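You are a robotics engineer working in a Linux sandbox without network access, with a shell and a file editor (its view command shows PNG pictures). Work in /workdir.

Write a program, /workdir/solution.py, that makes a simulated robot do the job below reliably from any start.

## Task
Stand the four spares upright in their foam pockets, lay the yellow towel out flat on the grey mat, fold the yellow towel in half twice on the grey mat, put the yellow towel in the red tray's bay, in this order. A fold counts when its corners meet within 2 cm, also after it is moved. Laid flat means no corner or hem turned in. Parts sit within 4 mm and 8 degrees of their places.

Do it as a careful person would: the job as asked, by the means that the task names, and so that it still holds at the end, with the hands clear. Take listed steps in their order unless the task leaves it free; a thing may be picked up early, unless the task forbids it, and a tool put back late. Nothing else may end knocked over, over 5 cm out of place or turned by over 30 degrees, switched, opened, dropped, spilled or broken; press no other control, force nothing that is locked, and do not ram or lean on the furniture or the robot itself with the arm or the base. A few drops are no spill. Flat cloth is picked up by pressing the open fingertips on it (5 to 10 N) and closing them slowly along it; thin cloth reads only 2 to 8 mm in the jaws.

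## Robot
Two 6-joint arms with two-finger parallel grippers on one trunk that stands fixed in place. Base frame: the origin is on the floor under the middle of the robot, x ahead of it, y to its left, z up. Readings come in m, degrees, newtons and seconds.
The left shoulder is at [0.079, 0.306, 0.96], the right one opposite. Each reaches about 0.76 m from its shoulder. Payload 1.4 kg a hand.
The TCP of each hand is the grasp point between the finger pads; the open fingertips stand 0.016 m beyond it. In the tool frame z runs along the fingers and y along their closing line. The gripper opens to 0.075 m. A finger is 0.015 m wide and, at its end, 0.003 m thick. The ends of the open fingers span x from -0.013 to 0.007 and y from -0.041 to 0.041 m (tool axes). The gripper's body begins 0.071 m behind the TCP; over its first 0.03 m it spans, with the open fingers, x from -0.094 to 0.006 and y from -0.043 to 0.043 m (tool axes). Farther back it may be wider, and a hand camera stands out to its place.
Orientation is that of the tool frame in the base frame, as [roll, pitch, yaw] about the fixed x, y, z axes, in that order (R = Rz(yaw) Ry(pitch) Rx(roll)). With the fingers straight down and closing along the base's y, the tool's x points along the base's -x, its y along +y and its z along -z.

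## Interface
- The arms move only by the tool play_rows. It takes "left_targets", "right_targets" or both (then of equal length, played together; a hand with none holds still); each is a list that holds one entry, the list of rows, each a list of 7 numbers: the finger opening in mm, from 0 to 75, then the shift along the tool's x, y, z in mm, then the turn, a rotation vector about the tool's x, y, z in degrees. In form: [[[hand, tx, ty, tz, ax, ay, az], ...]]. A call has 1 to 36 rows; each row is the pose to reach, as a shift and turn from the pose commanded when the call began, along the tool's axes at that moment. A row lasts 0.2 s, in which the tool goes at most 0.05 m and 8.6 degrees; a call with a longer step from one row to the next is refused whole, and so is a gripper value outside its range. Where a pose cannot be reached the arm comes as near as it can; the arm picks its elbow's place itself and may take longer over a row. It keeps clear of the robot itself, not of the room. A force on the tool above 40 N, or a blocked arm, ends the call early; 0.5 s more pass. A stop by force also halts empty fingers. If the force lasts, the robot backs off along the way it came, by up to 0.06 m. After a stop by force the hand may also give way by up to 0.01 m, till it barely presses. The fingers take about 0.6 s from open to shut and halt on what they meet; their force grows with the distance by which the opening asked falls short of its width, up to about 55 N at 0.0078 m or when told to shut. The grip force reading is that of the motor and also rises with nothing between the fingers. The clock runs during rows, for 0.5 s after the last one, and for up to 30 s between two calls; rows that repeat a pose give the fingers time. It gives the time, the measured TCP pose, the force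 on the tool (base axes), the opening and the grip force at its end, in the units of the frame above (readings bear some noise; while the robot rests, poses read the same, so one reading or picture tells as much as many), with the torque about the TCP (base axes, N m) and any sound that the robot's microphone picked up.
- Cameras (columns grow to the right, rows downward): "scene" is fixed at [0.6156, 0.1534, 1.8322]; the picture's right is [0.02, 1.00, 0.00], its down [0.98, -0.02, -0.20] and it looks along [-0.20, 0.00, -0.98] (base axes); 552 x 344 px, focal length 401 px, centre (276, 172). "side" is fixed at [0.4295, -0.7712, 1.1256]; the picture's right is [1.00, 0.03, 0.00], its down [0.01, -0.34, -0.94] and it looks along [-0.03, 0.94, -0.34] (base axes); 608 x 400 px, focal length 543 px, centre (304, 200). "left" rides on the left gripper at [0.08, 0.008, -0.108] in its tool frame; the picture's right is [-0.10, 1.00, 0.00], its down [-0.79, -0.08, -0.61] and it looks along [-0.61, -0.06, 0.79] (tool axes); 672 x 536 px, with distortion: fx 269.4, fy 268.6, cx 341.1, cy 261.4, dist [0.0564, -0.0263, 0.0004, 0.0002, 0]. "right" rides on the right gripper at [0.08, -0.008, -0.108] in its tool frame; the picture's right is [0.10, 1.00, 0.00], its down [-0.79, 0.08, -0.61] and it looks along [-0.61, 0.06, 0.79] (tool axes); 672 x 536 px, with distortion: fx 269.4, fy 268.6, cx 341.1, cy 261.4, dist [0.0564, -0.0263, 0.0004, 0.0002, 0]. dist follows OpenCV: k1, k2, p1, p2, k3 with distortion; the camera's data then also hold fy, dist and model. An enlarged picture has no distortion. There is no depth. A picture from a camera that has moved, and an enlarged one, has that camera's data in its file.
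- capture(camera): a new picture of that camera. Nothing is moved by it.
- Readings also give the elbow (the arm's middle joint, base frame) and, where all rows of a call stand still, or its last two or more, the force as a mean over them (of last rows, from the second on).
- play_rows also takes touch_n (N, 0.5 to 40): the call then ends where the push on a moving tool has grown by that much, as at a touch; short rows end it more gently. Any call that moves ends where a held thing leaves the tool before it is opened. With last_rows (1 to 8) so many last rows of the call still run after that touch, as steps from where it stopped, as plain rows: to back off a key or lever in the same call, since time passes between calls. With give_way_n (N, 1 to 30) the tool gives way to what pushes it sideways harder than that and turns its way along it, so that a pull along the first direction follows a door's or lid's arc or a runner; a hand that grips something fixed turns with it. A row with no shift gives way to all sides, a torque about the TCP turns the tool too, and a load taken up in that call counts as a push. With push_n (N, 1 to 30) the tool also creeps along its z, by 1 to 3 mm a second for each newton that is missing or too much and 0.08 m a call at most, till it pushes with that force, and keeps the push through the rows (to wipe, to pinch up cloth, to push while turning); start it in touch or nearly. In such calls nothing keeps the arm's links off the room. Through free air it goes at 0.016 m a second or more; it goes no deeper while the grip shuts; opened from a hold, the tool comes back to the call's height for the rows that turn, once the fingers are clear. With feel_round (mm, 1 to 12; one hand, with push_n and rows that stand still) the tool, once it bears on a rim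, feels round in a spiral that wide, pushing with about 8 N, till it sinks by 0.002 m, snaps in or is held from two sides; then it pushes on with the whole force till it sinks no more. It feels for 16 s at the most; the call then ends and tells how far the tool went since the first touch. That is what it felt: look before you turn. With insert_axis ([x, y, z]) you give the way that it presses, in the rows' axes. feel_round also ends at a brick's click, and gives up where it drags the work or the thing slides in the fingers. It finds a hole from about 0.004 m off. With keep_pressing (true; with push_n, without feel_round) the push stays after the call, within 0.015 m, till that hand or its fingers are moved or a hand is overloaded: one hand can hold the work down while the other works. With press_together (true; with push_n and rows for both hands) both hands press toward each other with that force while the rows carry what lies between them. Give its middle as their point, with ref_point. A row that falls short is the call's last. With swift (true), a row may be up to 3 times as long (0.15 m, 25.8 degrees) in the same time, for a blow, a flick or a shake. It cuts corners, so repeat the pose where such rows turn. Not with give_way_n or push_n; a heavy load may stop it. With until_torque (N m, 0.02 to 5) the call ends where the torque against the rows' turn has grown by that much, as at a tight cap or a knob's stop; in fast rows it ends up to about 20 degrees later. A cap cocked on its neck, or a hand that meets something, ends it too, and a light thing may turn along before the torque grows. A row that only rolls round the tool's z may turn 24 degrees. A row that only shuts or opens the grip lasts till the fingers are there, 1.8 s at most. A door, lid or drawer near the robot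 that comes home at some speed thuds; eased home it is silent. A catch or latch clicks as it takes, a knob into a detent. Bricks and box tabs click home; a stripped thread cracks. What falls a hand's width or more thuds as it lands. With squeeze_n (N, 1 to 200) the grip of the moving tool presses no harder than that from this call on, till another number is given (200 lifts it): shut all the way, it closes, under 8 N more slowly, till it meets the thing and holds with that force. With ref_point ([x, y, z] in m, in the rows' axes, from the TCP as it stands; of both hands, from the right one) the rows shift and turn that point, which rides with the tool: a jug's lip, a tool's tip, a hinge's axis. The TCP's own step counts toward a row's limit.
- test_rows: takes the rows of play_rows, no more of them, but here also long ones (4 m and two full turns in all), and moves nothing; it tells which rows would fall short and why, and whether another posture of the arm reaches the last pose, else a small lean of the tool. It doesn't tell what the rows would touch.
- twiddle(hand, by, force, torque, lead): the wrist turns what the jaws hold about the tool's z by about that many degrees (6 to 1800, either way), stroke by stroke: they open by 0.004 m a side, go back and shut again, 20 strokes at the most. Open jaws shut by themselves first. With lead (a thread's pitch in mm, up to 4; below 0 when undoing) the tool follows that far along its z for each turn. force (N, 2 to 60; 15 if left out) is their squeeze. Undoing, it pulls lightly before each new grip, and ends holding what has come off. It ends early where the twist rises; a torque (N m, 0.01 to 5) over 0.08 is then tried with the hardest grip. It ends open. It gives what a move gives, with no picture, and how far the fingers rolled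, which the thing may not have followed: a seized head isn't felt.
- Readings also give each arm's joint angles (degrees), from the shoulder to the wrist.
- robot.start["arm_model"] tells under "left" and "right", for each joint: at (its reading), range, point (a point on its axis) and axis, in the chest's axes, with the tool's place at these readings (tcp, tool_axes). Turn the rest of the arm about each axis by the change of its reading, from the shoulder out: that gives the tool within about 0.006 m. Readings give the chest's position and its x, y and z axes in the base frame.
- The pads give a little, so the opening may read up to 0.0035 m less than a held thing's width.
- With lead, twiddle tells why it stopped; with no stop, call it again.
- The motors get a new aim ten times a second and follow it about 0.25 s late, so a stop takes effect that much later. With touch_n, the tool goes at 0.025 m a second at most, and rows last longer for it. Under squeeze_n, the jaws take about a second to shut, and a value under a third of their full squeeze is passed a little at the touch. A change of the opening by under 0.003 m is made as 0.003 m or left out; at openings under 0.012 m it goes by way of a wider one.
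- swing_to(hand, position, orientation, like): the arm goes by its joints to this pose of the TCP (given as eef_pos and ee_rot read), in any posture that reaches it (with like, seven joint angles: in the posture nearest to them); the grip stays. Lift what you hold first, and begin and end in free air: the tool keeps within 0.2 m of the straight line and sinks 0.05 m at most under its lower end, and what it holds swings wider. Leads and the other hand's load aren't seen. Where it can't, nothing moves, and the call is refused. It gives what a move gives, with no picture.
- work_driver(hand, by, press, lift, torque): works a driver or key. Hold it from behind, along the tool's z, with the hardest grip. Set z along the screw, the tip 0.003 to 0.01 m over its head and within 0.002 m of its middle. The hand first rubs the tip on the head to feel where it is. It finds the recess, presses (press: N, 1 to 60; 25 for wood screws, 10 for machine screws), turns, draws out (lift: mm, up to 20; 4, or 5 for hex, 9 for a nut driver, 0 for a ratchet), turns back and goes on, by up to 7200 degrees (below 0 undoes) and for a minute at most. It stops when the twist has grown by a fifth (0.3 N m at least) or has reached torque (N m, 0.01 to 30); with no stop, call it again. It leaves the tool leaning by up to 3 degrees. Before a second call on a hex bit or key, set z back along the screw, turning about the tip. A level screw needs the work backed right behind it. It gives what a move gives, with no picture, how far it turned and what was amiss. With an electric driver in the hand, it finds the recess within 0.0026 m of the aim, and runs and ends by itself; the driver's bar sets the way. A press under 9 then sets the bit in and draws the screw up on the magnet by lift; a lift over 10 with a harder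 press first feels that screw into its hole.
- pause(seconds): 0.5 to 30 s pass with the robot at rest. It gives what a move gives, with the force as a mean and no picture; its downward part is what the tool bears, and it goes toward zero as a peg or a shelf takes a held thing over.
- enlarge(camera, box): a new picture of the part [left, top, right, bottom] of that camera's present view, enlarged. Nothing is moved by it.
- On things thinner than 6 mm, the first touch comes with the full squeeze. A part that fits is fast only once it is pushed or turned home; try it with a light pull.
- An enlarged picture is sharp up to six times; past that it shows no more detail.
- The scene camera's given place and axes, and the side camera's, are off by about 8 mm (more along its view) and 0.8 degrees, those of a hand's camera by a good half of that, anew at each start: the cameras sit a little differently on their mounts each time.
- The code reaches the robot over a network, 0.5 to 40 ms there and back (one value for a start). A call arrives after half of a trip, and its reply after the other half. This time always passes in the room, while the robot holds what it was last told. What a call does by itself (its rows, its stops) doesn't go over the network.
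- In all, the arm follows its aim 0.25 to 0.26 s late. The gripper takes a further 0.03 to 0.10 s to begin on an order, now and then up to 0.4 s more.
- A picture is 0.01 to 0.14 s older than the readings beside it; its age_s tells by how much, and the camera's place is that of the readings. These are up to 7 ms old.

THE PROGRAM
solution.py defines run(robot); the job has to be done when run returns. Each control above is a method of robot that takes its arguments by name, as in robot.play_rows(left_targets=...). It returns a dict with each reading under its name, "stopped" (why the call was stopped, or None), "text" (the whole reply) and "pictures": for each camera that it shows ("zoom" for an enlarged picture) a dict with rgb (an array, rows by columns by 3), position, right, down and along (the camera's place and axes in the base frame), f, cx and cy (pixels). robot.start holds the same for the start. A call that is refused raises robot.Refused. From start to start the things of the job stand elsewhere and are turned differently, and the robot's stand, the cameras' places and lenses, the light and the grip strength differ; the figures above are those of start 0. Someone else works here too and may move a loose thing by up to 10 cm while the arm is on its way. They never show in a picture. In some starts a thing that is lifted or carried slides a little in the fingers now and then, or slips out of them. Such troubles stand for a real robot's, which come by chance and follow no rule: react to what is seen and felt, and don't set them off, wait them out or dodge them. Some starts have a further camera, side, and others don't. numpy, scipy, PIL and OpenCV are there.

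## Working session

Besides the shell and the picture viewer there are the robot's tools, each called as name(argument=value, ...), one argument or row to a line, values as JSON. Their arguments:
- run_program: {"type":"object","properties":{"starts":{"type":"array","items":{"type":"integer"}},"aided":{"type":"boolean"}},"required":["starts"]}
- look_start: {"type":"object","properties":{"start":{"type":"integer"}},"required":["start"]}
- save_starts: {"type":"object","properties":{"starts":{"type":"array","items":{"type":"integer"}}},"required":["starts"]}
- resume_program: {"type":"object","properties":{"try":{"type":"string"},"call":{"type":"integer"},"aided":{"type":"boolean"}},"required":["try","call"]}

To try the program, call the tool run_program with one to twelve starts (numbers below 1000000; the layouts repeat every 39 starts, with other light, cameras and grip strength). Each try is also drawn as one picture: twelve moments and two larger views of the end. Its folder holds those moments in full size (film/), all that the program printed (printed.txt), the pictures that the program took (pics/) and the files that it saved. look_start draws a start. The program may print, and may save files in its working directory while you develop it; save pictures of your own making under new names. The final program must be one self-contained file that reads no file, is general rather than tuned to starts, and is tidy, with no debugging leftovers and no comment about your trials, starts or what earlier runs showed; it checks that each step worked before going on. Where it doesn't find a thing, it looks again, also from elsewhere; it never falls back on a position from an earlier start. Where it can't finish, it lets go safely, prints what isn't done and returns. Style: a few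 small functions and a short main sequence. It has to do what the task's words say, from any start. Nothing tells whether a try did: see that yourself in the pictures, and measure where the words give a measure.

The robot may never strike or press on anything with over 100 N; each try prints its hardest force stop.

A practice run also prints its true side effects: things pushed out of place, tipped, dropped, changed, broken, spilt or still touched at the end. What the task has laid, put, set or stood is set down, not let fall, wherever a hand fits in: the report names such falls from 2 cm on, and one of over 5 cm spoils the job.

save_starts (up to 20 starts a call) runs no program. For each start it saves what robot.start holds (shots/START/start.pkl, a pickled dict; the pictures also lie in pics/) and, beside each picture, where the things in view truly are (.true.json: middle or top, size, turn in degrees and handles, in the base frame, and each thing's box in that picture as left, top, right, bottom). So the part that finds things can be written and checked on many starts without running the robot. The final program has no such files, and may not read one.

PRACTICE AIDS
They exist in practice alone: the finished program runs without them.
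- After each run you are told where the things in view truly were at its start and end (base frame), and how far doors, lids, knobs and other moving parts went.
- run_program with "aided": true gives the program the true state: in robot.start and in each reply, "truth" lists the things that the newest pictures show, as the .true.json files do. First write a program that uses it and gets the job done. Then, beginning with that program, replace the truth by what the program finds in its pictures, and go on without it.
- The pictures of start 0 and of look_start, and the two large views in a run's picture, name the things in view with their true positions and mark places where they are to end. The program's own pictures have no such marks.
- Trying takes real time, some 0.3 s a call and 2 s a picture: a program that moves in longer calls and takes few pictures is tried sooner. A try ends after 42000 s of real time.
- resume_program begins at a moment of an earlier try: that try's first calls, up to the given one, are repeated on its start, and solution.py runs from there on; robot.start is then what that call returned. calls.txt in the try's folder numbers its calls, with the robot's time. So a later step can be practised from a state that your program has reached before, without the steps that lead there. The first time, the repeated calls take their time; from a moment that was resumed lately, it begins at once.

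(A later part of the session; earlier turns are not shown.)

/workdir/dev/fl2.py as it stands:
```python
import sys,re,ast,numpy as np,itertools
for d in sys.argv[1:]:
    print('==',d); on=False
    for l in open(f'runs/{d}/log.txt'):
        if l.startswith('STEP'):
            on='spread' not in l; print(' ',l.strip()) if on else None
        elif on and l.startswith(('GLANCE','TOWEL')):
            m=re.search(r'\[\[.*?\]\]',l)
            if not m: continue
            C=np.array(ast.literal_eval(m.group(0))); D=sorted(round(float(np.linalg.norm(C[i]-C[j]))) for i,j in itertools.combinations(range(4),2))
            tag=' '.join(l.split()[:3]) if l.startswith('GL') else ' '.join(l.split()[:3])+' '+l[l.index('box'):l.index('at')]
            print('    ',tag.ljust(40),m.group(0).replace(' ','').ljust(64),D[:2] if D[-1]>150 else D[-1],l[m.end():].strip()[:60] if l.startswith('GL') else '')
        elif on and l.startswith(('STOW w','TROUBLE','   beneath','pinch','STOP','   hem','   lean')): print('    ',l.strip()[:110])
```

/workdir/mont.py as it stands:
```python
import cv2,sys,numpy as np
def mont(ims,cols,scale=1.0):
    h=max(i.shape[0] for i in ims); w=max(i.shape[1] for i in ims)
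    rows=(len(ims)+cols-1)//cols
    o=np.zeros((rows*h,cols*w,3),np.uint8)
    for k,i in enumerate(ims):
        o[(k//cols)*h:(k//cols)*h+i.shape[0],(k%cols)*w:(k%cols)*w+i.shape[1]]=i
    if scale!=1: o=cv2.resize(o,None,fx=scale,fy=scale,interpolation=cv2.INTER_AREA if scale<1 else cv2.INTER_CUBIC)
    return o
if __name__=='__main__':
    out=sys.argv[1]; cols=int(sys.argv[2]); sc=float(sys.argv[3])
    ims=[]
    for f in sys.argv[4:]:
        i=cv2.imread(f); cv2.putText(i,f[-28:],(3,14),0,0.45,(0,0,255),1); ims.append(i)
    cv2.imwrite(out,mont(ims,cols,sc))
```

```bash
cd /workdir; python dev/fl2.py 024_start{9,10,17,2} | cut -c1-170
```

```text
== 024_start9
  STEP fold_away 125.9
     pinch left [-51, 194, 0] [ 0.9991 -0.0422  0.    ] 0.0 True 0.018 pitch 0 lean 7
     pinch right [-67, -153, 0] [ 0.9991 -0.0422  0.    ] 0.0 True 0.018 pitch 0 lean 7
     hem -1.0 0.52
     hem 0.0 0.5
     GLANCE closed 140.1                      [[-65,-169,7],[203,-172,3],[223,193,3],[-44,211,5]]              [268, 268] {'left': ([-42, 194, 4], 0.0083), 'right': ([-61
     GLANCE drawn 144.5                       [[-154,-170,143],[43,-163,3],[46,205,3],[-153,205,146]]          [242, 245] {'left': ([-153, 190, 143], 0.0026), 'right': ([
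     GLANCE arched 148.0                      [[19,-165,40],[42,-163,3],[46,205,3],[-1,211,72]]                [44, 84] {'left': ([-5, 194, 71], 0.0026), 'right': ([17, -
     beneath left 0.7
     beneath right -1.0
     GLANCE placed 151.6                      [[32,-168,14],[42,-164,3],[49,206,3],[40,212,16]]                [15, 17] {'left': ([36, 196, 15], 0.0026), 'right': ([32, -
     lean [np.float64(30.0), np.float64(18.0)]
     GLANCE let go                            [[39,-165,13],[39,-168,3],[48,208,3],[46,210,11]]                [8, 10] {}
     TOWEL 38 162.1 box [138. 380.]           [[39,-165,13],[39,-168,3],[48,208,3],[46,210,11]]                [8, 10] 
  STEP fold_across 162.1
     pinch left [20, -168, 0] [0.0233 0.9997 0.    ] 0.14 True 0.023 pitch 8 lean 13
     hem 0.5 0.49
     GLANCE closed 175.6                      [[42,-142,19],[40,-140,14],[49,204,3],[47,206,11]]               [6, 8] {'left': ([25, -138, 12], 0.0038)}
     GLANCE arched 182.4                      [[52,181,49],[49,177,48],[49,204,3],[47,206,11]]                 52 {'left': ([29, 180, 48], 0.0038)}
     beneath left -2.6
     GLANCE placed 185.0                      [[49,199,29],[46,195,28],[47,206,3],[45,208,10]]                 27 {'left': ([27, 196, 29], 0.0038)}
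     lean [np.float64(55.0)]
     GLANCE let go                            [[55,212,22],[58,196,29],[47,206,3],[45,208,11]]                 30 {}
     TOWEL 45 193.1 box [147. 194.]           [[55,212,22],[58,196,29],[47,206,3],[45,208,11]]                 30 
  STEP turn_bundle 193.1
     GLANCE pressed 201.2                     [[55,213,6],[57,197,10],[47,206,2],[46,208,5]]                   17 {}
     GLANCE slid 206.2                        [[-115,-23,5],[-100,-20,10],[-107,-28,2],[-111,-31,4]]           17 {}
     TOWEL 48 213.2 box [194. 145.]           [[-115,-17,10],[-100,-14,20],[-107,-26,3],[-109,-28,9]]          22 
  STEP stow 213.2
     pinch right [-114, -42, 0] [ 0.9993 -0.038   0.    ] 0.0 True 0.04 pitch 0 lean 15
     hem 1.5 0.47
     GLANCE closed 227.2                      [[-85,-13,21],[-80,-16,40],[-80,-25,12],[-82,-24,19]]            29 {'right': ([-74, -42, 13], 0.0134)}
     GLANCE hanging 235.2                     [[101,-295,249],[106,-299,268],[107,-307,239],[105,-306,247]]    30 {'right': ([112, -326, 242], 0.0128)}
     GLANCE placed 241.4                      [[-45,-257,22],[-48,-261,43],[-37,-269,16],[-41,-268,21]]        30 {'right': ([-33, -286, 19], 0.0131)}
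     GLANCE opened 243.8                      [[-74,-256,11],[-59,-254,30],[-53,-273,7],[-64,-273,14]]         30 {}
     GLANCE left 245.4                        [[-75,-258,7],[-60,-253,22],[-55,-274,7],[-67,-276,10]]          27 {}
     TOWEL 59 250.0 box [201. 147.]           [[-75,-258,7],[-60,-253,22],[-55,-274,7],[-67,-276,10]]          27 
== 024_start10
  STEP fold_away 159.2
     pinch left [-190, 202, 0] [ 0.9989 -0.0461  0.    ] 0.0 True 0.018 pitch 0 lean 7
     pinch right [-213, -142, 0] [ 0.9989 -0.0461  0.    ] 0.0 True 0.018 pitch 0 lean 7
     hem 0.5 0.49
     hem -0.5 0.51
     GLANCE closed 173.9                      [[78,202,7],[-178,216,4],[-208,-157,6],[57,-171,9]]              [256, 265] {'left': ([-176, 202, 4], 0.0067), 'right': ([-2
     GLANCE drawn 178.5                       [[-61,188,7],[-271,200,147],[-270,-168,141],[-86,-177,9]]        [227, 253] {'left': ([-271, 187, 141], 0.0011), 'right': ([
     GLANCE arched 182.0                      [[-61,188,7],[-115,193,71],[-110,-177,36],[-87,-177,9]]          [35, 84] {'left': ([-116, 181, 72], 0.0011), 'right': ([-11
     beneath left 2.3
     beneath right -0.3
     GLANCE placed 185.9                      [[-61,189,7],[-82,190,36],[-94,-177,11],[-85,-178,5]]            [11, 36] {'left': ([-82, 177, 33], 0.0015), 'right': ([-94,
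     lean [np.float64(23.0), np.float64(16.0)]
     GLANCE let go                            [[-59,190,6],[-81,187,28],[-86,-175,10],[-83,-180,3]]            [9, 31] {}
     TOWEL 40 201.1 box [143. 381.]           [[-59,190,6],[-81,187,28],[-86,-175,10],[-83,-180,3]]            [9, 31] 
  STEP fold_across 201.1
     pinch left [-104, -178, 0] [0.0679 0.9977 0.    ] 0.28 True 0.023 pitch 16 lean 13
     hem -1.0 0.52
     GLANCE closed 213.8                      [[-60,189,6],[-80,189,24],[-83,-155,17],[-82,-160,5]]            [13, 27] {'left': ([-101, -154, 10], 0.007)}
     GLANCE arched 220.6                      [[-60,189,6],[-80,189,24],[-57,154,42],[-59,149,38]]             51 {'left': ([-80, 158, 48], 0.0048)}
     beneath left 6.8
     GLANCE placed 223.8                      [[-60,190,6],[-80,189,25],[-53,175,29],[-54,169,28]]             33 {'left': ([-77, 178, 35], 0.0033)}
     lean [np.float64(55.0)]
     GLANCE let go                            [[-60,190,3],[-77,195,11],[-57,190,12],[-56,175,17]]             30 {}
     TOWEL 47 232.5 box [146. 191.]           [[-60,190,3],[-77,195,11],[-57,190,12],[-56,175,17]]             30 
  STEP turn_bundle 232.5
     GLANCE pressed 240.3                     [[-59,191,2],[-77,197,7],[-58,191,7],[-57,176,12]]               29 {}
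     GLANCE slid 245.1                        [[-202,-17,3],[-208,-39,6],[-202,-17,8],[-188,-16,11]]           31 {}
     TOWEL 50 252.0 box [190. 144.]           [[-200,-13,3],[-205,-31,11],[-200,-11,9],[-185,-10,15]]          29 
  STEP stow 252.0
     pinch right [-205, -36, 0] [ 0.9956 -0.0941  0.    ] 0.0 True 0.04 pitch 0 lean 15
     hem 2.5 0.45
     GLANCE closed 266.4                      [[-166,-19,9],[-174,-35,25],[-171,0,27],[-166,-7,27]]            35 {'right': ([-165, -40, 9], 0.0081)}
     GLANCE hanging 275.2                     [[105,-306,229],[98,-323,244],[96,-289,246],[102,-295,247]]      34 {'right': ([108, -326, 233], 0.0081)}
     GLANCE placed 281.7                      [[-32,-265,14],[-44,-282,28],[-45,-248,29],[-41,-253,32]]        34 {'right': ([-32, -285, 18], 0.0081)}
     GLANCE opened 284.4                      [[-54,-251,7],[-70,-276,23],[-65,-252,19],[-51,-251,26]]         34 {}
     GLANCE left 286.1                        [[-56,-251,7],[-74,-276,15],[-67,-255,14],[-53,-252,25]]         33 {}
     TOWEL 61 290.8 box [197. 158.]           [[-56,-251,7],[-74,-276,15],[-67,-255,14],[-53,-252,25]]         33 
== 024_start17
  STEP fold_away 155.8
     pinch left [-208, 195, 0] [1.     0.0047 0.    ] 0.0 True 0.018 pitch 0 lean 7
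     pinch right [-206, -153, 0] [1.     0.0047 0.    ] 0.0 True 0.018 pitch 0 lean 7
     hem 1.0 0.48
     hem 0.0 0.5
     GLANCE closed 170.2                      [[-198,212,5],[64,204,15],[61,-171,7],[-206,-166,5]]             [262, 267] {'left': ([-196, 196, 4], 0.0076), 'right': ([-2
     GLANCE drawn 174.7                       [[-269,203,144],[-67,201,11],[-73,-173,8],[-271,-167,142]]       [239, 242] {'left': ([-268, 189, 143], 0.0024), 'right': ([
     GLANCE arched 178.2                      [[-118,204,70],[-67,201,11],[-73,-173,8],[-95,-168,40]]          [39, 78] {'left': ([-120, 190, 71], 0.0024), 'right': ([-98
     beneath left 1.2
     beneath right -0.5
     GLANCE placed 182.0                      [[-76,204,16],[-65,201,8],[-71,-173,3],[-84,-174,18]]            [14, 20] {'left': ([-77, 188, 16], 0.0024), 'right': ([-85,
     lean [np.float64(22.0), np.float64(18.0)]
     GLANCE let go                            [[-67,200,12],[-63,201,6],[-72,-173,6],[-75,-173,11]]            [6, 7] {}
     TOWEL 42 192.2 box [141. 381.]           [[-67,200,12],[-63,201,6],[-72,-173,6],[-75,-173,11]]            [6, 7] 
  STEP fold_across 192.2
     pinch left [-94, -175, 0] [0.0224 0.9997 0.    ] 0.56 True 0.023 pitch 32 lean 13
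     hem 1.0 0.48
     GLANCE closed 205.8                      [[-66,197,12],[-63,199,6],[-73,-141,6],[-79,-148,25]]            [7, 21] {'left': ([-91, -140, 10], 0.0035)}
     GLANCE arched 212.8                      [[-66,197,11],[-63,199,5],[-70,152,52],[-61,173,53]]             67 {'left': ([-85, 170, 45], 0.0034)}
     beneath left 3.1
     GLANCE placed 214.9                      [[-66,201,10],[-63,203,5],[-70,180,28],[-61,198,24]]             33 {'left': ([-81, 194, 21], 0.0034)}
     lean [np.float64(54.0)]
     GLANCE let go                            [[-66,201,9],[-63,203,3],[-72,205,20],[-63,207,14]]              19 {}
     TOWEL 49 223.2 box [138. 192.]           [[-66,201,9],[-63,203,3],[-72,205,20],[-63,207,14]]              19 
  STEP turn_bundle 223.2
     GLANCE pressed 231.3                     [[-65,201,6],[-63,203,2],[-72,206,14],[-63,207,11]]              15 {}
     GLANCE slid 236.1                        [[-198,-14,7],[-199,-11,2],[-206,-25,14],[-205,-13,11]]          20 {}
     TOWEL 52 242.9 box [188. 139.]           [[-193,-7,9],[-194,-4,3],[-201,-16,19],[-200,-5,14]]             21 
  STEP stow 242.9
     pinch right [-206, -32, 0] [ 0.9879 -0.1553  0.    ] 0.0 True 0.04 pitch 0 lean 15
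     hem 1.0 0.48
     GLANCE closed 256.6                      [[-165,-9,21],[-174,-9,16],[-174,-16,37],[-172,-8,32]]           22 {'right': ([-165, -36, 15], 0.0092)}
     GLANCE hanging 264.9                     [[100,-298,239],[96,-297,234],[93,-306,254],[93,-298,250]]       22 {'right': ([105, -324, 234], 0.009)}
     GLANCE placed 271.3                      [[-39,-262,23],[-41,-262,17],[-50,-269,36],[-48,-261,32]]        22 {'right': ([-33, -289, 19], 0.009)}
     GLANCE opened 273.9                      [[-46,-259,13],[-47,-259,8],[-63,-267,28],[-61,-260,14]]         27 {}
     GLANCE left 275.7                        [[-49,-259,13],[-50,-260,7],[-65,-268,23],[-63,-261,13]]         23 {}
     TOWEL 63 280.8 box [191. 150.]           [[-49,-259,13],[-50,-260,7],[-65,-268,23],[-63,-261,13]]         23 
== 024_start2
  STEP fold_away 319.2
     pinch left [-169, 183, 0] [0.9995 0.0316 0.    ] 0.0 True 0.018 pitch 0 lean 7
     pinch right [-162, -161, 0] [0.9995 0.0316 0.    ] 0.0 True 0.018 pitch 0 lean 7
     hem -0.5 0.51
     hem 1.0 0.48
     GLANCE closed 334.0                      [[-150,-173,5],[93,-172,13],[100,199,3],[-165,200,5]]            [243, 265] {'left': ([-160, 184, 5], 0.0079), 'right': ([-1
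     GLANCE drawn 338.4                       [[-238,-165,141],[-65,-179,12],[-42,188,3],[-241,200,149]]       [216, 247] {'left': ([-240, 186, 143], 0.0025), 'right': ([
     GLANCE arched 341.6                      [[-91,-171,38],[-65,-179,12],[-43,189,3],[-90,196,72]]           [38, 84] {'left': ([-93, 181, 70], 0.0025), 'right': ([-92,
     beneath left 4.0
     beneath right 2.4
     GLANCE placed 345.1                      [[-71,-172,14],[-64,-179,10],[-40,187,3],[-47,194,19]]           [11, 19] {'left': ([-49, 178, 16], 0.0025), 'right': ([-71,
     lean [np.float64(30.0), np.float64(9.0)]
     GLANCE let go                            [[-48,-179,17],[-62,-180,5],[-44,189,3],[-44,192,11]]            [9, 18] {}
     TOWEL 57 356.6 box [141. 377.]           [[-48,-179,17],[-62,-180,5],[-44,189,3],[-44,192,11]]            [9, 18] 
  STEP fold_across 356.6
     pinch left [-66, -178, 0] [-0.0118  0.9999  0.    ] 0.0 True 0.023 pitch 0 lean 13
     hem 2.0 0.46
     GLANCE closed 369.7                      [[-47,-163,21],[-65,-161,14],[-44,189,3],[-44,192,11]]           [9, 19] {'left': ([-66, -153, 4], 0.0043)}
     GLANCE arched 376.0                      [[-46,178,58],[-64,173,54],[-44,189,3],[-44,192,11]]             57 {'left': ([-62, 162, 47], 0.0036)}
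     beneath left 0.5
     GLANCE placed 378.5                      [[-45,202,37],[-62,196,33],[-45,196,3],[-45,199,11]]             35 {'left': ([-62, 187, 25], 0.0036)}
     lean [np.float64(51.0)]
     GLANCE let go                            [[-41,209,13],[-57,195,26],[-46,196,3],[-45,199,9]]              26 {}
     TOWEL 64 386.4 box [149. 195.]           [[-41,209,13],[-57,195,26],[-46,196,3],[-45,199,9]]              26 
  STEP turn_bundle 386.4
     GLANCE pressed 393.6                     [[-41,209,12],[-58,194,22],[-45,196,3],[-45,198,8]]              25 {}
     GLANCE slid 398.2                        [[-189,-15,10],[-177,-38,18],[-178,-20,2],[-180,-19,7]]          27 {}
     TOWEL 67 404.3 box [194. 148.]           [[-189,-13,13],[-176,-30,25],[-177,-20,3],[-180,-18,9]]          25 
```

```bash
cd /workdir; python dev/fl2.py 024_start{6,12,3} | cut -c1-170; grep -h "held" runs/024_start{0,1,2,6,7,9,10,12,17}/log.txt | awk '{printf "%s ", $0} END{print ""}' | cut -c1-10
```

```text
== 024_start6
  STEP fold_away 209.8
     pinch left [-139, 156, 0] [0.9953 0.0972 0.    ] 0.0 True 0.018 pitch 0 lean 7
     pinch right [-104, -186, 0] [0.9953 0.0972 0.    ] 0.0 True 0.018 pitch 0 lean 7
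     hem 1.0 0.48
     hem -0.5 0.51
     GLANCE closed 223.4                      [[-97,-201,5],[169,-173,14],[130,200,3],[-138,173,4]]            [268, 269] {'left': ([-131, 158, 4], 0.0084), 'right': ([-9
     GLANCE drawn 227.9                       [[-189,-166,143],[5,-171,14],[11,199,3],[-194,204,142]]          [233, 248] {'left': ([-192, 189, 143], 0.0024), 'right': ([
     GLANCE arched 231.6                      [[-22,-171,33],[6,-171,13],[9,200,3],[-43,204,71]]               [34, 86] {'left': ([-44, 189, 71], 0.0024), 'right': ([-22,
     beneath left 3.2
     beneath right 2.3
     GLANCE placed 235.1                      [[-5,-171,11],[8,-170,12],[13,200,3],[4,206,16]]                 [13, 17] {'left': ([4, 188, 14], 0.0024), 'right': ([-6, -1
     lean [np.float64(27.0), np.float64(9.0)]
     GLANCE let go                            [[5,-170,12],[11,-172,8],[11,202,3],[7,204,10]]                  [7, 8] {}
     TOWEL 46 246.7 box [141. 380.]           [[5,-170,12],[11,-172,8],[11,202,3],[7,204,10]]                  [7, 8] 
  STEP fold_across 246.7
     pinch left [-11, -172, 0] [0.0078 1.     0.    ] 0.0 True 0.023 pitch 0 lean 13
     hem -0.5 0.51
     GLANCE closed 260.2                      [[7,-153,20],[10,-162,7],[11,201,3],[7,203,10]]                  [8, 16] {'left': ([-22, -148, 6], 0.0027)}
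     GLANCE placed 263.6                      [[12,-163,31],[9,-172,10],[11,201,3],[6,202,10]]                 [9, 23] {'left': ([-16, -157, 17], 0.0027)}
     GLANCE opened 265.9                      [[10,-173,12],[8,-173,6],[11,201,3],[6,202,10]]                  [6, 9] {}
     TROUBLE 267.6 the pinch missed a layer of the towel
     TOWEL 53 272.9 box [139. 380.]           [[11,-173,13],[8,-173,7],[11,201,3],[6,202,10]]                  [7, 9] 
  STEP fold_across 272.9
     pinch left [-11, -174, 0] [0.0025 1.     0.    ] 0.0 True 0.023 pitch 0 lean 13
     hem 2.5 0.45
     GLANCE closed 286.7                      [[2,-157,3],[3,-151,2],[12,196,3],[8,190,10]]                    [6, 10] {'left': ([-21, -150, 8], 0.006)}
     GLANCE arched 293.5                      [[11,156,45],[77,14,3],[12,196,3],[8,190,10]]                    [10, 49] {'left': ([-18, 173, 50], 0.0033)}
     beneath left -5.5
     GLANCE placed 296.5                      [[8,170,20],[81,27,3],[13,196,3],[9,190,8]]                      [9, 23] {'left': ([-20, 186, 22], 0.0033)}
     lean [np.float64(53.0)]
     GLANCE let go                            [[6,214,16],[81,27,3],[12,196,3],[9,190,8]]                      [8, 23] {}
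     TOWEL 60 304.1 box [191. 266.]           [[6,214,16],[81,27,3],[12,196,3],[9,190,8]]                      [8, 23] 
== 024_start12
  STEP fold_away 308.8
     pinch left [-94, 167, 0] [0.9985 0.0544 0.    ] 0.0 True 0.018 pitch 0 lean 7
     pinch right [-71, -181, 0] [0.9985 0.0544 0.    ] 0.0 True 0.018 pitch 0 lean 7
     hem 0.5 0.49
     hem -0.5 0.51
     GLANCE closed 322.8                      [[-60,-189,4],[182,-183,12],[179,192,3],[-91,184,5]]             [242, 270] {'left': ([-86, 168, 3], 0.0077), 'right': ([-61
     GLANCE drawn 327.3                       [[-141,-164,140],[32,-183,11],[61,186,3],[-145,202,145]]         [217, 251] {'left': ([-141, 187, 143], 0.0024), 'right': ([
     GLANCE arched 330.6                      [[9,-176,36],[32,-183,11],[58,187,3],[10,192,72]]                [35, 84] {'left': ([8, 177, 70], 0.0024), 'right': ([7, -16
     beneath left 1.1
     beneath right -0.7
     GLANCE placed 334.1                      [[24,-179,12],[32,-184,8],[61,187,2],[54,189,17]]                [10, 17] {'left': ([51, 174, 14], 0.0024), 'right': ([24, -
     lean [np.float64(28.0), np.float64(21.0)]
     GLANCE let go                            [[39,-183,15],[30,-186,8],[58,189,3],[58,186,10]]                [8, 12] {}
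     TOWEL 54 344.7 box [139. 378.]           [[39,-183,15],[30,-186,8],[58,189,3],[58,186,10]]                [8, 12] 
  STEP fold_across 344.7
     pinch left [21, -187, 0] [0.0268 0.9996 0.    ] 0.56 True 0.023 pitch 32 lean 13
     hem 0.5 0.49
     STOP stopped in row 10 (left hand): the held thing left the tool; the commanded pose is now the measured one
     GLANCE closed 362.0                      [[42,-185,20],[30,-182,9],[60,184,3],[61,181,10]]                [8, 17] {'left': ([20, -180, 11], 0.0077)}
     GLANCE arched 369.0                      [[68,157,37],[106,-33,3],[60,184,3],[61,181,10]]                 [8, 37] {'left': ([38, 156, 42], 0.0024)}
     beneath left -1.5
     GLANCE placed 370.8                      [[67,175,16],[110,-20,3],[58,191,3],[59,188,11]]                 [9, 16] {'left': ([39, 176, 19], 0.0024)}
     lean [np.float64(55.0)]
     GLANCE let go                            [[66,179,16],[111,-19,3],[57,191,3],[58,189,9]]                  [6, 15] {}
     TOWEL 61 379.1 box [180. 271.]           [[66,179,16],[111,-19,3],[57,191,3],[58,189,9]]                  [6, 15] 
== 024_start3
  STEP fold_away 198.4
     pinch left [-204, 169, 0] [0.9992 0.04   0.    ] 0.0 True 0.018 pitch 0 lean 7
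     pinch right [-192, -179, 0] [0.9992 0.04   0.    ] 0.0 True 0.018 pitch 0 lean 7
     hem -0.5 0.51
     hem 0.5 0.49
     GLANCE closed 213.0                      [[-187,-191,4],[82,-181,10],[64,193,8],[-199,184,4]]             [263, 269] {'left': ([-197, 169, 2], 0.0067), 'right': ([-1
     GLANCE drawn 217.6                       [[-257,-165,139],[-55,-165,10],[-63,184,49],[-261,203,145]]      [221, 240] {'left': ([-261, 189, 143], 0.0015), 'right': ([
     TROUBLE 217.6 the towel's far corners are not in view
     TOWEL 42 239.8 box [183. 327.]           [[-46,-70,5],[-230,-22,3],[-167,14,3],[-1,142,3]]                [73, 147] 
   held [(
```

```bash
cd /workdir; ls dev; ls runs | tr '\n' ' '; for d in dev/src_*; do echo "=== $d"; cat $d/*.py | awk '/^def stow/{p=1} p&&/^def /&&!/^def stow/{p=0} p' | grep -v '^$' | head -30 | cut -c1-160; done
```

```text
__pycache__
aid.py
an1.py
an2.py
an3.py
an4.py
an5.py
crop.py
ctx.sh
exp_stow.py
fake.py
fl.sh
fl2.py
head.py
kin.py
lg.sh
lib.py
mot.py
old_towel.py
poses.pkl
show.py
src_012
src_013
src_015
src_017
src_018
src_021
src_023
t1.py
t10.py
t11.py
t12.py
t13.py
t14.py
t15.py
t16.py
t17.py
t18.py
t19.py
t2.py
t20.py
t21.py
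t22.py
t23.py
t24.py
t25.py
t26.py
t27.py
t28.py
t29.py
t3.py
t30.py
t31.py
t32.py
t33.py
t34.py
t35.py
t36.py
t37.py
t38.py
t39.py
t4.py
t40.py
t41.py
t5.py
t6.py
t7.py
t8.py
t9.py
top.py
vis0.py
zoomv.py
003_start0 004_start0 005_start12 005_start19 005_start9 006_start0 006_start1 006_start14 006_start17 006_start2 006_start3 006_start4 006_start5 006_start6 006_start7 006_start8 006_start9 007_start1 007_start12 007_start19 007_start5 007_start9 008_start1 008_start12 008_start19 008_start3 008_start4 008_start9 009_start1 009_start11 009_start12 009_start14 009_start16 009_start19 009_start24 009_start3 009_start4 009_start5 009_start6 009_start9 010_start12 010_start19 010_start5 010_start9 011_start0 011_start16 011_start17 011_start6 012_start14 012_start16 012_start17 012_start19 012_start2 012_start6 012_start7 012_start9 013_start13 013_start14 013_start16 013_start17 013_start19 013_start2 013_start21 013_start22 013_start3 013_start6 013_start7 013_start9 014_start9 015_start0 015_start1 015_start12 015_start13 015_start14 015_start19 015_start2 015_start21 015_start22 015_start3 015_start5 015_start9 016_start1 016_start12 016_start14 016_start19 016_start2 016_start9 017_start0 017_start1 017_start10 017_start16 017_start19 017_start2 017_start22 017_start3 017_start4 017_start6 017_start7 017_start9 018_start0 018_start1 018_start13 018_start14 018_start16 018_start17 018_start19 018_start2 018_start4 018_start6 018_start7 018_start9 019_start1 020_start16 021_start16 022_start16 023_start16 024_start0 024_start1 024_start10 024_start12 024_start14 024_start17 024_start2 024_start3 024_start5 024_start6 024_start7 024_start9 === dev/src_012
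def stow(rig, outline):
    """Takes the folded towel by its near edge and lays it in the bay."""
    box, bay = outline.box(), rig.bench.bay
    pinch = Pinch(rig, "right", box.point(-box.size[0] / 2, 0), box.axes[:, 0], camera=-Y, layers=4, tab=STOW_TAB)
    take(rig, pinch)
    R, depth = hand_down(turn(Z * (bay.yaw - box.yaw)) @ pinch.closing), box.size[0] - 0.6 * pinch.tab
    high, near = depth + 0.06, -box.size[0] / 2 + 0.6 * pinch.tab
    carry(rig, {"right": [(pinch.hem + [0.03, 0, 0.08], R), (pinch.hem + [0.06, 0, high], R),
                          (bay.point(near + depth + 0.01, 0, high), R)]}, step=0.025)
    if LOOKS: rig.look("right"); report(rig, Outline(rig.overview(bay.centre, 0.2)))  #dbg
    way = ((depth, depth + 0.015), (0.65 * depth, 0.75 * depth), (0.015, 0.035), (0, 0.012))
    carry(rig, {"right": [(bay.point(near + a, 0, up), R) for a, up in way]}, step=0.02)
    if LOOKS: rig.look("right")  #dbg
    rig.grip(["right"], 0.055)
    rig.move({"right": [(bay.point(near - 0.02, 0, 0.03), R), (bay.point(near - 0.02, 0, 0.08), R)]}, step=0.015)
    rig.park(["right"])
    outline = Outline(rig.overview(bay.centre, 0.2), BAY_FLOOR + 3 * LAYER)
    report(rig, outline)  #dbg
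    return outline
=== dev/src_013
def stow(rig, outline):
    """Takes the folded towel by its near edge and lays it in the bay."""
    box, bay = outline.box(), rig.bench.bay
    pinch = Pinch(rig, "right", box.point(-box.size[0] / 2, 0), box.axes[:, 0], -Y, 4, P["tab3"], steady=True)
    take(rig, pinch)
    R, depth = hand_down(turn(Z * (bay.yaw - box.yaw)) @ pinch.closing), box.size[0] - pinch.tab
    high, near = depth + 0.055, pinch.tab - box.size[0] / 2
    carry(rig, {"right": [(pinch.hem + [0.075, 0, 0.08], R), (pinch.hem + [0.11, 0, high], R),
                          (bay.point(near + depth - 0.01, 0, high), R)]}, step=0.025)
    if LOOKS: rig.look("right"); glance(rig, "hanging")  #dbg
    way = ((depth - 0.02, depth + 0.01), (0.55 * depth, 0.75 * depth), (0.015, 0.04), (0, 0.02))
    carry(rig, {"right": [(bay.point(near + a, 0, up), R) for a, up in way]}, step=0.02)
    if LOOKS: rig.look("right"); glance(rig, "placed")  #dbg
    let_go(rig, {"right": -bay.axes[:, 0]})
=== dev/src_015
def stow(rig, outline):
    """Takes the folded towel by its near edge and lays it in the bay."""
    box, bay = outline.box(), rig.bench.bay
    pinch = Pinch(rig, "right", box.point(-box.size[0] / 2, 0), box.axes[:, 0], -Y, 4, P["tab3"], steady=True)
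    take(rig, pinch)
    R, depth = hand_down(turn(Z * (bay.yaw - box.yaw)) @ pinch.closing), box.size[0] - pinch.tab
    high, near = depth + 0.055, pinch.tab - box.size[0] / 2
    carry(rig, {"right": [(pinch.hem + [0.075, 0, 0.08], R), (pinch.hem + [0.11, 0, high], R),
                          (bay.point(near + depth - 0.01, 0, high), R)]}, step=0.025)
    if LOOKS: rig.look("right"); glance(rig, "hanging")  #dbg
    way = ((depth - 0.02, depth + 0.01), (0.55 * depth, 0.75 * depth), (0.015, 0.04), (0, 0.02))
    carry(rig, {"right": [(bay.point(near + a, 0, up), R) for a, up in way]}, step=0.02)
    if LOOKS: rig.look("right"); glance(rig, "placed")  #dbg
    let_go(rig, {"right": -bay.axes[:, 0]})
=== dev/src_017
def stow(rig, outline, bay=None):
    """Takes the folded towel by its hems and lays it in the bay."""
    box, bay = outline.box(), bay or rig.bench.bay
    inward = box.axes @ heading(P["angle3"])
    hem = outline.nearest(box.point(*box.size * P["at3"]))
    pinch = Pinch(rig, "right", hem, inward, None, 4, P["tab3"], steady=True)
    take(rig, pinch)
    note("STOW w", rig.arm["right"].width, {k: v for k, v in P.items() if k.endswith("3")})  #dbg
    held = pinch.hem + 0.6 * pinch.tab * inward
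    way = unit(at_height(box.centre - held, 0))
    depth, R = (box.corners() - held) @ way, hand_down(pinch.closing)
    depth, spin = depth.max(), turn(Z * (bay.yaw - box.yaw + P["spin3"]))
    goal, back = bay.centre + spin @ at_height(held - box.centre, 0), spin @ way
    high = depth + 0.05
    lifting = [(held + depth * (ahead * way + up * Z), R) for ahead, up in ((0.3, 0.45), (0.65, 0.85))]
    carry(rig, {"right": lifting + [(held + 0.8 * depth * way + (high + 0.03) * Z, R)]}, step=0.025)
    carry(rig, {"right": (goal + 0.9 * depth * back + high * Z, spin @ R)}, step=0.025)
    if LOOKS: rig.look("right"); glance(rig, "hanging")  #dbg
    laying = ((0.9, 1.03), (0.55, 0.72), (0.1, 0.25))
    carry(rig, {"right": [(goal + depth * (ahead * back + up * Z), spin @ R) for ahead, up in laying]
                + [(goal + 0.016 * Z, spin @ R)]}, step=0.02)
    if LOOKS: rig.look("right"); glance(rig, "placed")  #dbg
    let_go(rig, {"right": -spin @ inward})
# ---------------------------------------------------------------- the job
STRIP, BUNDLE = (0.141, 0.381), (0.144, 0.194)
=== dev/src_018
def stow(rig, outline, bay=None):
    """Takes the folded towel by its spine, and lays it in the bay with its loose hems at the far end."""
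    box, bay = outline.box(), bay or rig.bench.bay
    inward, length = box.axes[:, 1], box.size[1] - 0.6 * P["tab3"]
    hem = outline.nearest(box.point(P["at3"], -box.size[1] / 2))
    pinch = Pinch(rig, "right", hem, inward, -X, 4, P["tab3"], steady=True, scoop=P["scoop"])
    take(rig, pinch)
    note("STOW w", rig.arm["right"].width, {k: v for k, v in P.items() if k.endswith("3")})  #dbg
    held, R = pinch.hem + 0.6 * pinch.tab * inward, leaning(hand_down(pinch.closing), inward, P["lean3"])
    lifting = ((0.3, 0.5), (0.6, 0.9), (0.7, 1.25))
    carry(rig, {"right": [(held + length * (ahead * inward + up * Z), R) for ahead, up in lifting]}, step=0.025)
    along = bay.axes[:, 0]
    R, goal = aligned(inward, along) @ R, bay.point(P["goal3"] - length / 2, -P["at3"])
    carry(rig, {"right": (goal + length * (P["laying"][0][0] * along + 1.3 * Z), R)}, step=0.025)
    if LOOKS: rig.look("right"); glance(rig, "hanging")  #dbg
    carry(rig, {"right": [(goal + length * (ahead * along + up * Z), R) for ahead, up in P["laying"]]}, step=0.02)
    if LOOKS: rig.look("right"); glance(rig, "placed")  #dbg
    let_go(rig, {"right": -0.3 * along})
# ---------------------------------------------------------------- the job
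STRIP, BUNDLE = (0.141, 0.381), (0.144, 0.194)
=== dev/src_021
def stow(rig, outline, bay=None):
    """Pinches up a ridge of the folded towel at its loose corners, and lays the towel in the bay."""
    arm, box, bay = rig.arm["right"], outline.box(), bay or rig.bench.bay
    box = Rect(at_height(box.centre, TABLE), box.yaw + np.pi / 2, box.size[::-1])
    p, R = compose(box.pose, corner_hold(box))
    R = max((R, turn(Z * np.pi) @ R), key=lambda R: R[:, 0] @ (arm.base - p))
    inward = unit(at_height(box.centre - p, 0))
    grasp = next((p, hand_down(R[:, 1], pitch)) for pitch in np.arange(8) * 0.07 if arm.reaches((p, hand_down(R[:, 1], pitch))))
    arm.opening = 0.075
    rig.travel({"right": raised(grasp, 0.05)})
    rig.look("right")
    rig.move({"right": grasp}, step=0.012)
    q = arm.true.solve(raised(grasp, -0.002), arm.q, arm.true.safe)
    for widths in ([0.075] * 3 + list(np.linspace(0.075, 0.055, 6)), np.linspace(0.051, 0.035, 5), list(np.linspace(0.031, 0.015, 5)) + [0] * 3):
        rig.play({"right": [q] * len(widths)}, {"right": widths}, {"right": -P["press3"] * Z})
        if LOOKS: rig.look("right"); glance(rig, "closing")  #dbg
    rig.grip(["right"], 0.0, squeeze_n=200)
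    note("STOW w", arm.width, np.degrees(tilt(-grasp[1][:, 2])))  #dbg
    length = norm(box.size) - P["pat"] - 0.0375 - 0.01
    def pose(place, back, up, spin=np.eye(3)):
        return place + (spin @ inward * back + up * Z) * length, spin @ R
    spin = turn(Z * (bay.yaw + np.pi / 2 - box.yaw))
    goal = bay.point(P["goal3"], 0, 4 * LAYER) + spin @ (at_height(p - box.centre, 0) + 0.028 * inward)
    carry(rig, {"right": [pose(p, *point) for point in P["lifting"]]}, step=0.025)
    if LOOKS: rig.look("right"); glance(rig, "lifted")  #dbg
    carry(rig, {"right": pose(goal, P["laying"][0][0], P["lifting"][-1][1], spin)}, step=0.025)
    if LOOKS: rig.look("right"); glance(rig, "hanging")  #dbg
    carry(rig, {"right": [pose(goal, *point, spin) for point in P["laying"]]}, step=0.02)
    if LOOKS: rig.look("right"); glance(rig, "placed")  #dbg
    widths = np.r_[0, 0, 0, np.linspace(arm.width, 0.075, 13), 0.075]
=== dev/src_023
def stow(rig, outline):
    """Takes the folded towel by its four loose corners, hangs it over the bay and lays it in."""
    box, bay = outline.box(), rig.bench.bay
    ahead, left, _ = box.axes.T
    hem = outline.nearest(outline.tip(left - ahead) - P["inset3"] * left)
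    pinch = Pinch(rig, "right", hem, ahead, -left, layers=4, tab=P["tab3"], steady=True)
    take(rig, pinch)
    length = at_height(box.point(box.size[0] / 2, 0) - pinch.pose(0)[0], 0)
    def arc(points):
        p, R = pinch.pose(0)
        return {"right": [(p + along * length + up * norm(length) * Z, R) for along, up in points]}
    carry(rig, arc(P["lifting"]), step=0.025)
    spin = turn(Z * (bay.yaw - box.yaw))
    pinch.hem = bay.point(P["goal3"], 0) + spin @ at_height(pinch.hem - box.centre, 0)
    pinch.inward, pinch.closing, length = spin @ pinch.inward, spin @ pinch.closing, spin @ length
    carry(rig, arc(P["laying"][:1]), step=0.025)
    if LOOKS: rig.look("right"); glance(rig, "hanging")  #dbg
    carry(rig, arc(P["laying"][1:]), step=0.02)
    pinch.scoop = P["lean3"]
    undo(rig, pinch)
    if LOOKS: rig.look("right"); glance(rig, "left")  #dbg
# ---------------------------------------------------------------- the job
STRIP, BUNDLE = (0.141, 0.381), (0.144, 0.194)
```

```bash
cd /workdir; for r in 018_start{0,1,2,6,7,9,16,17,19} 019_start1 020_start16; do python dev/fl2.py $r | awk '/^==/{print} /STEP stow/{p=1} /STEP fold|STEP turn/{p=0} p' | cut -c1-175; done | head -120
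```

```text
== 018_start0
== 018_start1
  STEP stow 204.2
     pinch right [-96, 42, 0] [0.0583 0.9983 0.    ] 0.2 True 0.036 pitch 0 lean 29
     hem 5.0 0.4
     GLANCE closed 216.2                      [[-17,226,4],[-32,229,10],[-20,225,12],[-18,208,26]]             30 {'right': ([-89, 72, 8], 0.0178)}
     STOW w 0.0178 {'at3': 0.0, 'tab3': 0.036, 'lean3': 0.2, 'goal3': 0.015}
     GLANCE hanging 226.9                     [[132,-358,45],[134,-350,59],[138,-347,66],[164,-369,93]]        59 {'right': ([117, -329, 226], 0.0098)}
     GLANCE placed 231.1                      [[123,-367,7],[117,-361,13],[124,-359,18],[102,-386,25]]         36 {'right': ([-40, -332, 26], 0.0095)}
     TOWEL 55 242.8 box [198. 165.]           [[108,-371,7],[103,-365,13],[110,-364,18],[86,-390,25]]          36 
  STEP smooth 242.8
     GLANCE pressed 250.8                     [[108,-371,7],[103,-365,12],[110,-364,18],[83,-384,6]]           36 {'right': ([84, -393, 8], 0.0)}
     TOWEL 58 256.3 box [199. 161.]           [[108,-371,7],[103,-364,13],[109,-364,18],[85,-390,19]]          35 
     GLANCE rest 259.9                        [[108,-371,7],[103,-364,13],[109,-364,18],[85,-390,19]]          35 {}
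== 018_start2
  STEP stow 257.0
     pinch right [-106, 22, 0] [0.0473 0.9989 0.    ] 0.76 True 0.036 pitch 32 lean 29
     hem 2.5 0.45
     GLANCE closed 271.0                      [[-7,171,10],[-26,212,16],[-41,212,10],[-27,211,8]]              53 {'right': ([-97, 53, 15], 0.0054)}
     STOW w 0.005 {'at3': 0.0, 'tab3': 0.036, 'lean3': 0.2, 'goal3': 0.015}
     GLANCE hanging 281.0                     [[130,-378,107],[157,-245,38],[128,-248,26],[132,-306,49]]       [32, 63] {'right': ([111, -328, 217], 0.005)}
     GLANCE placed 285.4                      [[75,-394,7],[148,-268,21],[123,-245,15],[95,-325,19]]           [34, 73] {'right': ([-61, -335, 25], 0.005)}
     TOWEL 60 292.7 box [230. 158.]           [[-77,-450,3],[-14,-350,7],[-44,-332,7],[-53,-413,12]]           123 
  STEP smooth 292.7
     GLANCE pressed 300.8                     [[-57,-468,2],[2,-394,7],[-20,-381,7],[-23,-438,33]]             95 {'right': ([-96, -492, 16], 0.0)}
     TOWEL 63 305.8 box [221. 174.]           [[-58,-468,4],[6,-388,7],[-18,-376,7],[-23,-437,30]]             102 
     GLANCE rest 309.4                        [[-58,-468,4],[6,-388,7],[-18,-376,7],[-23,-437,30]]             102 {}
== 018_start6
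  STEP stow 247.9
     pinch right [-54, 39, 0] [0.0389 0.9992 0.    ] 0.48 True 0.036 pitch 16 lean 29
     hem 1.5 0.47
     GLANCE closed 261.1                      [[34,202,19],[25,225,15],[18,226,8],[26,224,3]]                  31 {'right': ([-46, 69, 14], 0.0039)}
     STOW w 0.0039 {'at3': 0.0, 'tab3': 0.036, 'lean3': 0.2, 'goal3': 0.015}
     GLANCE hanging 271.7                     [[121,-375,75],[129,-248,20],[115,-262,7],[120,-325,16]]         139 {'right': ([116, -329, 229], 0.0036)}
     GLANCE placed 276.0                      [[90,-377,7],[147,-244,23],[133,-257,7],[124,-322,11]]           146 {'right': ([-49, -329, 26], 0.0036)}
     TOWEL 57 287.9 box [218. 191.]           [[11,-385,7],[117,-286,22],[107,-290,7],[65,-351,11]]            146 
  STEP smooth 287.9
     GLANCE pressed 296.8                     [[23,-407,7],[134,-315,22],[124,-318,7],[77,-377,8]]             145 {'right': ([45, -341, 19], 0.0)}
     TOWEL 58 301.9 box [215. 188.]           [[24,-406,7],[135,-313,21],[125,-318,7],[77,-376,11]]            145 
     GLANCE rest 305.5                        [[24,-406,7],[135,-313,21],[125,-318,7],[77,-376,11]]            145 {}
== 018_start7
  STEP stow 341.0
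     pinch right [-130, 13, 0] [-0.0128  0.9999  0.    ] 0.48 True 0.036 pitch 16 lean 29
     hem 1.0 0.48
     GLANCE closed 353.9                      [[-63,186,24],[-66,199,13],[-77,198,9],[-64,200,6]]              24 {'right': ([-125, 41, 12], 0.0075)}
     STOW w 0.0071 {'at3': 0.0, 'tab3': 0.036, 'lean3': 0.2, 'goal3': 0.015}
     GLANCE hanging 364.3                     [[158,-356,90],[150,-313,53],[147,-326,51],[141,-337,46]]        57 {'right': ([119, -326, 246], 0.0071)}
     GLANCE placed 368.8                      [[107,-379,21],[138,-337,8],[122,-343,13],[120,-352,12]]         54 {'right': ([-50, -332, 26], 0.0065)}
     TOWEL 67 376.0 box [209. 163.]           [[108,-379,21],[138,-337,8],[123,-343,13],[120,-352,12]]         53 
  STEP smooth 376.0
     GLANCE pressed 384.7                     [[138,-402,21],[151,-352,7],[146,-360,15],[150,-371,13]]         54 {'right': ([107, -370, 21], 0.0)}
     TOWEL 70 390.6 box [208. 167.]           [[134,-404,21],[150,-355,7],[144,-364,15],[146,-374,12]]         53 
     GLANCE rest 394.2                        [[134,-404,21],[150,-355,7],[144,-364,15],[146,-374,12]]         53 {}
== 018_start9
  STEP stow 251.8
     pinch right [-11, 19, 0] [0.0015 1.     0.    ] 0.1 True 0.036 pitch 0 lean 23
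     hem 2.5 0.45
     GLANCE closed 263.7                      [[70,167,10],[53,205,16],[44,207,9],[52,204,4]]                  48 {'right': ([-12, 46, 11], 0.0083)}
     STOW w 0.008 {'at3': 0.0, 'tab3': 0.036, 'lean3': 0.2, 'goal3': 0.015}
     GLANCE hanging 274.5                     [[104,-411,96],[121,-377,42],[109,-385,41],[100,-401,44]]        66 {'right': ([114, -328, 226], 0.0077)}
     GLANCE placed 278.7                      [[81,-419,7],[114,-382,18],[105,-387,12],[95,-404,9]]            51 {'right': ([-39, -330, 27], 0.0077)}
     TOWEL 59 285.8 box [206. 156.]           [[78,-419,7],[113,-381,18],[104,-386,12],[94,-403,10]]           53 
  STEP smooth 285.8
     GLANCE pressed 294.2                     [[100,-439,7],[136,-406,19],[128,-411,13],[116,-428,10]]         50 {'right': ([99, -373, 17], 0.0)}
     TOWEL 62 299.5 box [209. 152.]           [[100,-439,7],[137,-407,18],[128,-411,12],[116,-428,10]]         50 
     GLANCE rest 303.1                        [[100,-439,7],[137,-407,18],[128,-411,12],[116,-428,10]]         50 {}
== 018_start16
  STEP stow 207.6
     pinch right [-47, 38, 0] [0.054  0.9985 0.    ] 0.34 True 0.036 pitch 8 lean 29
     hem 0.5 0.49
     GLANCE closed 221.1                      [[32,209,22],[29,226,15],[19,226,9],[31,225,6]]                  25 {'right': ([-38, 66, 12], 0.0089)}
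     STOW w 0.0085 {'at3': 0.0, 'tab3': 0.036, 'lean3': 0.2, 'goal3': 0.015}
     GLANCE hanging 231.6                     [[134,-377,79],[137,-354,42],[125,-362,40],[120,-367,39]]        44 {'right': ([118, -327, 233], 0.0081)}
     GLANCE placed 235.8                      [[106,-385,20],[127,-360,19],[121,-367,11],[112,-373,8]]         33 {'right': ([-51, -331, 24], 0.0081)}
     TOWEL 57 243.2 box [204. 150.]           [[106,-385,20],[127,-361,19],[121,-367,11],[112,-374,8]]         32 
  STEP smooth 243.2
     GLANCE pressed 251.4                     [[122,-404,24],[143,-379,21],[139,-385,13],[130,-390,6]]         33 {'right': ([99, -377, 15], 0.0)}
     TOWEL 60 256.8 box [207. 153.]           [[124,-404,19],[145,-378,19],[139,-385,11],[130,-390,7]]         33 
     GLANCE rest 260.5                        [[124,-404,19],[145,-378,19],[139,-385,11],[130,-390,7]]         33 {}
== 018_start17
  STEP stow 284.6
     pinch right [-120, 39, 0] [0.0489 0.9988 0.    ] 0.1 True 0.036 pitch 0 lean 23
     hem 9.0 0.32
     GLANCE closed 297.9                      [[-46,221,5],[-56,217,10],[-52,220,16],[-45,198,16]]             26 {'right': ([-115, 71, 10], 0.009)}
     STOW w 0.0084 {'at3': 0.0, 'tab3': 0.036, 'lean3': 0.2, 'goal3': 0.015}
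     GLANCE hanging 308.7                     [[113,-374,53],[123,-359,62],[147,-347,64],[142,-382,100]]       56 {'right': ([119, -325, 232], 0.0078)}
     GLANCE placed 313.2                      [[106,-388,8],[107,-371,15],[117,-359,19],[93,-393,14]]          42 {'right': ([-45, -329, 29], 0.0078)}
     TOWEL 63 320.3 box [205. 146.]           [[105,-388,8],[107,-371,15],[117,-359,19],[90,-394,14]]          44 
  STEP smooth 320.3
     GLANCE pressed 328.6                     [[136,-410,9],[137,-393,17],[146,-381,22],[121,-418,17]]         45 {'right': ([98, -379, 19], 0.0)}
== 018_start19
  STEP stow 287.6
     pinch right [-21, 37, 0] [0.1003 0.995  0.    ] 0.1 True 0.036 pitch 0 lean 23
     hem 0.0 0.5
     GLANCE closed 299.7                      [[70,189,25],[63,220,15],[57,223,9],[69,219,3]]                  40 {'right': ([-17, 62, 11], 0.0084)}
     STOW w 0.008 {'at3': 0.0, 'tab3': 0.036, 'lean3': 0.2, 'goal3': 0.015}
     GLANCE hanging 310.5                     [[116,-403,94],[119,-374,44],[106,-392,43],[78,-405,49]]         59 {'right': ([109, -337, 229], 0.0076)}
     GLANCE placed 314.6                      [[77,-409,18],[120,-376,18],[111,-395,13],[97,-416,7]]           54 {'right': ([-59, -336, 25], 0.0076)}
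     TOWEL 60 321.8 box [211. 145.]           [[79,-410,18],[122,-376,18],[112,-395,13],[98,-416,7]]           55 
  STEP smooth 321.8
     GLANCE pressed 330.3                     [[79,-418,7],[123,-378,18],[114,-397,12],[100,-418,7]]           60 {'right': ([82, -413, 12], 0.0)}
     TOWEL 63 336.2 box [212. 151.]           [[78,-420,15],[123,-378,18],[113,-397,13],[99,-417,7]]           62 
     GLANCE rest 339.9                        [[78,-420,15],[123,-378,18],[113,-397,13],[99,-417,7]]           62 {}
== 019_start1
  STEP stow 212.9
     pinch right [0, -143, 0] [-0.1048  0.9945  0.    ] 0.0 True 0.032 pitch 0 lean 19
     hem 1.5 0.47
     GLANCE closed 224.1                      [[8,-125,4],[9,-124,8],[14,-132,22],[-176,-214,26]]              [4, 17] {'right': ([0, -124, 10], 0.0073)}
     STOW w 0.0066
     GLANCE hanging 232.6                     [[-74,-332,117],[-104,-226,361],[-105,-228,377],[-77,-287,199]]  [16, 94] {'right': ([-110, -228, 360], 0.0042)}
     GLANCE placed 238.7                      [[17,-401,12],[138,-355,34],[139,-365,48],[-19,-355,16]]         [17, 59] {'right': ([129, -356, 34], 0.0038)}
     TOWEL 72 245.3 box [266. 180.]           [[18,-402,10],[149,-362,8],[151,-391,9],[-18,-355,16]]           [29, 60] 
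== 020_start16
  STEP stow 216.1
     pinch right [34, -132, 0] [-0.1995  0.9799  0.    ] 0.14 True 0.032 pitch 8 lean 19
     hem 0.5 0.49
     GLANCE closed 229.1                      [[48,-128,36],[58,-126,32],[58,-115,16],[55,-116,13]]            27 {'right': ([34, -115, 13], 0.007)}
     STOW w 0.007
     GLANCE hanging 237.1                     [[-76,-255,307],[-65,-256,306],[-57,-256,283],[-60,-257,281]]    31 {'right': ([-78, -254, 282], 0.007)}
     GLANCE placed 242.0                      [[101,-398,50],[111,-396,44],[111,-386,22],[94,-393,8]]          43 {'right': ([89, -386, 27], 0.007)}
```

```bash
cd /workdir; cat dev/show.py dev/zoomv.py; grep -n "view\|GLANCE\|STEP" runs/024_start9/log.txt | cut -c1-60 | sed -n 38,100p
```

```text
import sys,pickle,glob,cv2,numpy as np
sys.path[:0]=['/workdir']
from mont import mont
def show(d,ids,cols=4,size=400,out='v/a.png',gain=True):
    ims=[]
    for f in sorted(glob.glob(d+'/v*.pkl')):
        n=int(f.split('/v')[-1][:3]); tag=f.split('_')[-1][:-4]
        if n in ids or tag in ids:
            k=pickle.load(open(f,'rb')); im=k['picture']['rgb'][...,::-1].copy()
            if gain: im=np.clip(im*min(3,230/np.percentile(im,99)),0,255).astype(np.uint8)
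            im=cv2.resize(im,None,fx=size/im.shape[1],fy=size/im.shape[1],interpolation=cv2.INTER_AREA)
            cv2.putText(im,f"{d.split('start')[-1]}:{n} {tag} t={k['t']}",(3,14),0,0.45,(0,0,255),1); ims.append(im)
    return ims
if __name__=='__main__':
    cols=int(sys.argv[1]); size=int(sys.argv[2]); ims=[]
    for spec in sys.argv[3:]:
        d,ids=spec.split(':'); ids=[int(i) if i.isdigit() else i for i in ids.split(',')]
        ims+=show('runs/'+d,ids,size=size)
    cv2.imwrite('v/a.png',mont(ims,cols))
import sys,pickle,glob,cv2,numpy as np
sys.path[:0]=['/workdir']
from mont import mont
# usage: zoomv.py cols x0,y0,x1,y1 scale run:ids ...
cols=int(sys.argv[1]); x0,y0,x1,y1=map(int,sys.argv[2].split(',')); sc=float(sys.argv[3]); ims=[]
for spec in sys.argv[4:]:
    d,ids=spec.split(':')
    for n in ids.split(','):
        k=pickle.load(open(glob.glob(f'runs/{d}/v{int(n):03d}_*.pkl')[0],'rb')); im=k['picture']['rgb'][...,::-1]
        im=np.clip(im*min(3,240/np.percentile(im,99)),0,255).astype(np.uint8)[y0:y1,x0:x1]
        im=cv2.resize(im,None,fx=sc,fy=sc,interpolation=cv2.INTER_CUBIC); cv2.putText(im,f"{d.split('start')[-1]}:{n} t={k['t']}",(3,14),0,0.45,(0,0,255),1); ims.append(im)
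cv2.imwrite('v/a.png',mont(ims,cols))
176:GLANCE arched 148.0 [[19, -165, 40], [42, -163, 3], [46,
178:   view 34 left
181:   view 35 right
188:   view 36 left
190:   view 37 right
191:GLANCE placed 151.6 [[32, -168, 14], [42, -164, 3], [49,
196:GLANCE let go 154.8 [[39, -165, 13], [39, -168, 3], [48,
199:   view 38 zoom
201:   view 39 zoom
203:STEP fold_across 162.1
207:   view 40 left
212:   view 41 left
216:   view 42 left
217:GLANCE closed 175.6 [[42, -142, 19], [40, -140, 14], [49
222:GLANCE arched 182.4 [[52, 181, 49], [49, 177, 48], [49, 
224:   view 43 left
229:   view 44 left
230:GLANCE placed 185.0 [[49, 199, 29], [46, 195, 28], [47, 
234:GLANCE let go 188.5 [[55, 212, 22], [58, 196, 29], [47, 
236:   view 45 zoom
238:   view 46 zoom
240:STEP turn_bundle 193.1
243:GLANCE pressed 201.2 [[55, 213, 6], [57, 197, 10], [47, 
246:   view 47 left
247:GLANCE slid 206.2 [[-115, -23, 5], [-100, -20, 10], [-10
250:   view 48 zoom
252:   view 49 zoom
254:STEP stow 213.2
258:   view 50 right
263:   view 51 right
267:   view 52 right
268:GLANCE closed 227.2 [[-85, -13, 21], [-80, -16, 40], [-8
274:   view 53 right
275:GLANCE hanging 235.2 [[101, -295, 249], [106, -299, 268]
279:   view 54 right
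280:GLANCE placed 241.4 [[-45, -257, 22], [-48, -261, 43], [
283:   view 55 right
284:GLANCE opened 243.8 [[-74, -256, 11], [-59, -254, 30], [
287:   view 56 right
288:GLANCE left 245.4 [[-75, -258, 7], [-60, -253, 22], [-55
290:   view 57 zoom
291:   view 58 zoom
292:   view 59 zoom
294:   view 60 zoom
```

```bash
cd /workdir; python dev/show.py 4 480 024_start9:38,41,42,43,44,45,47,48,51,52,54,55,56,59
```

```text
(no output)
```

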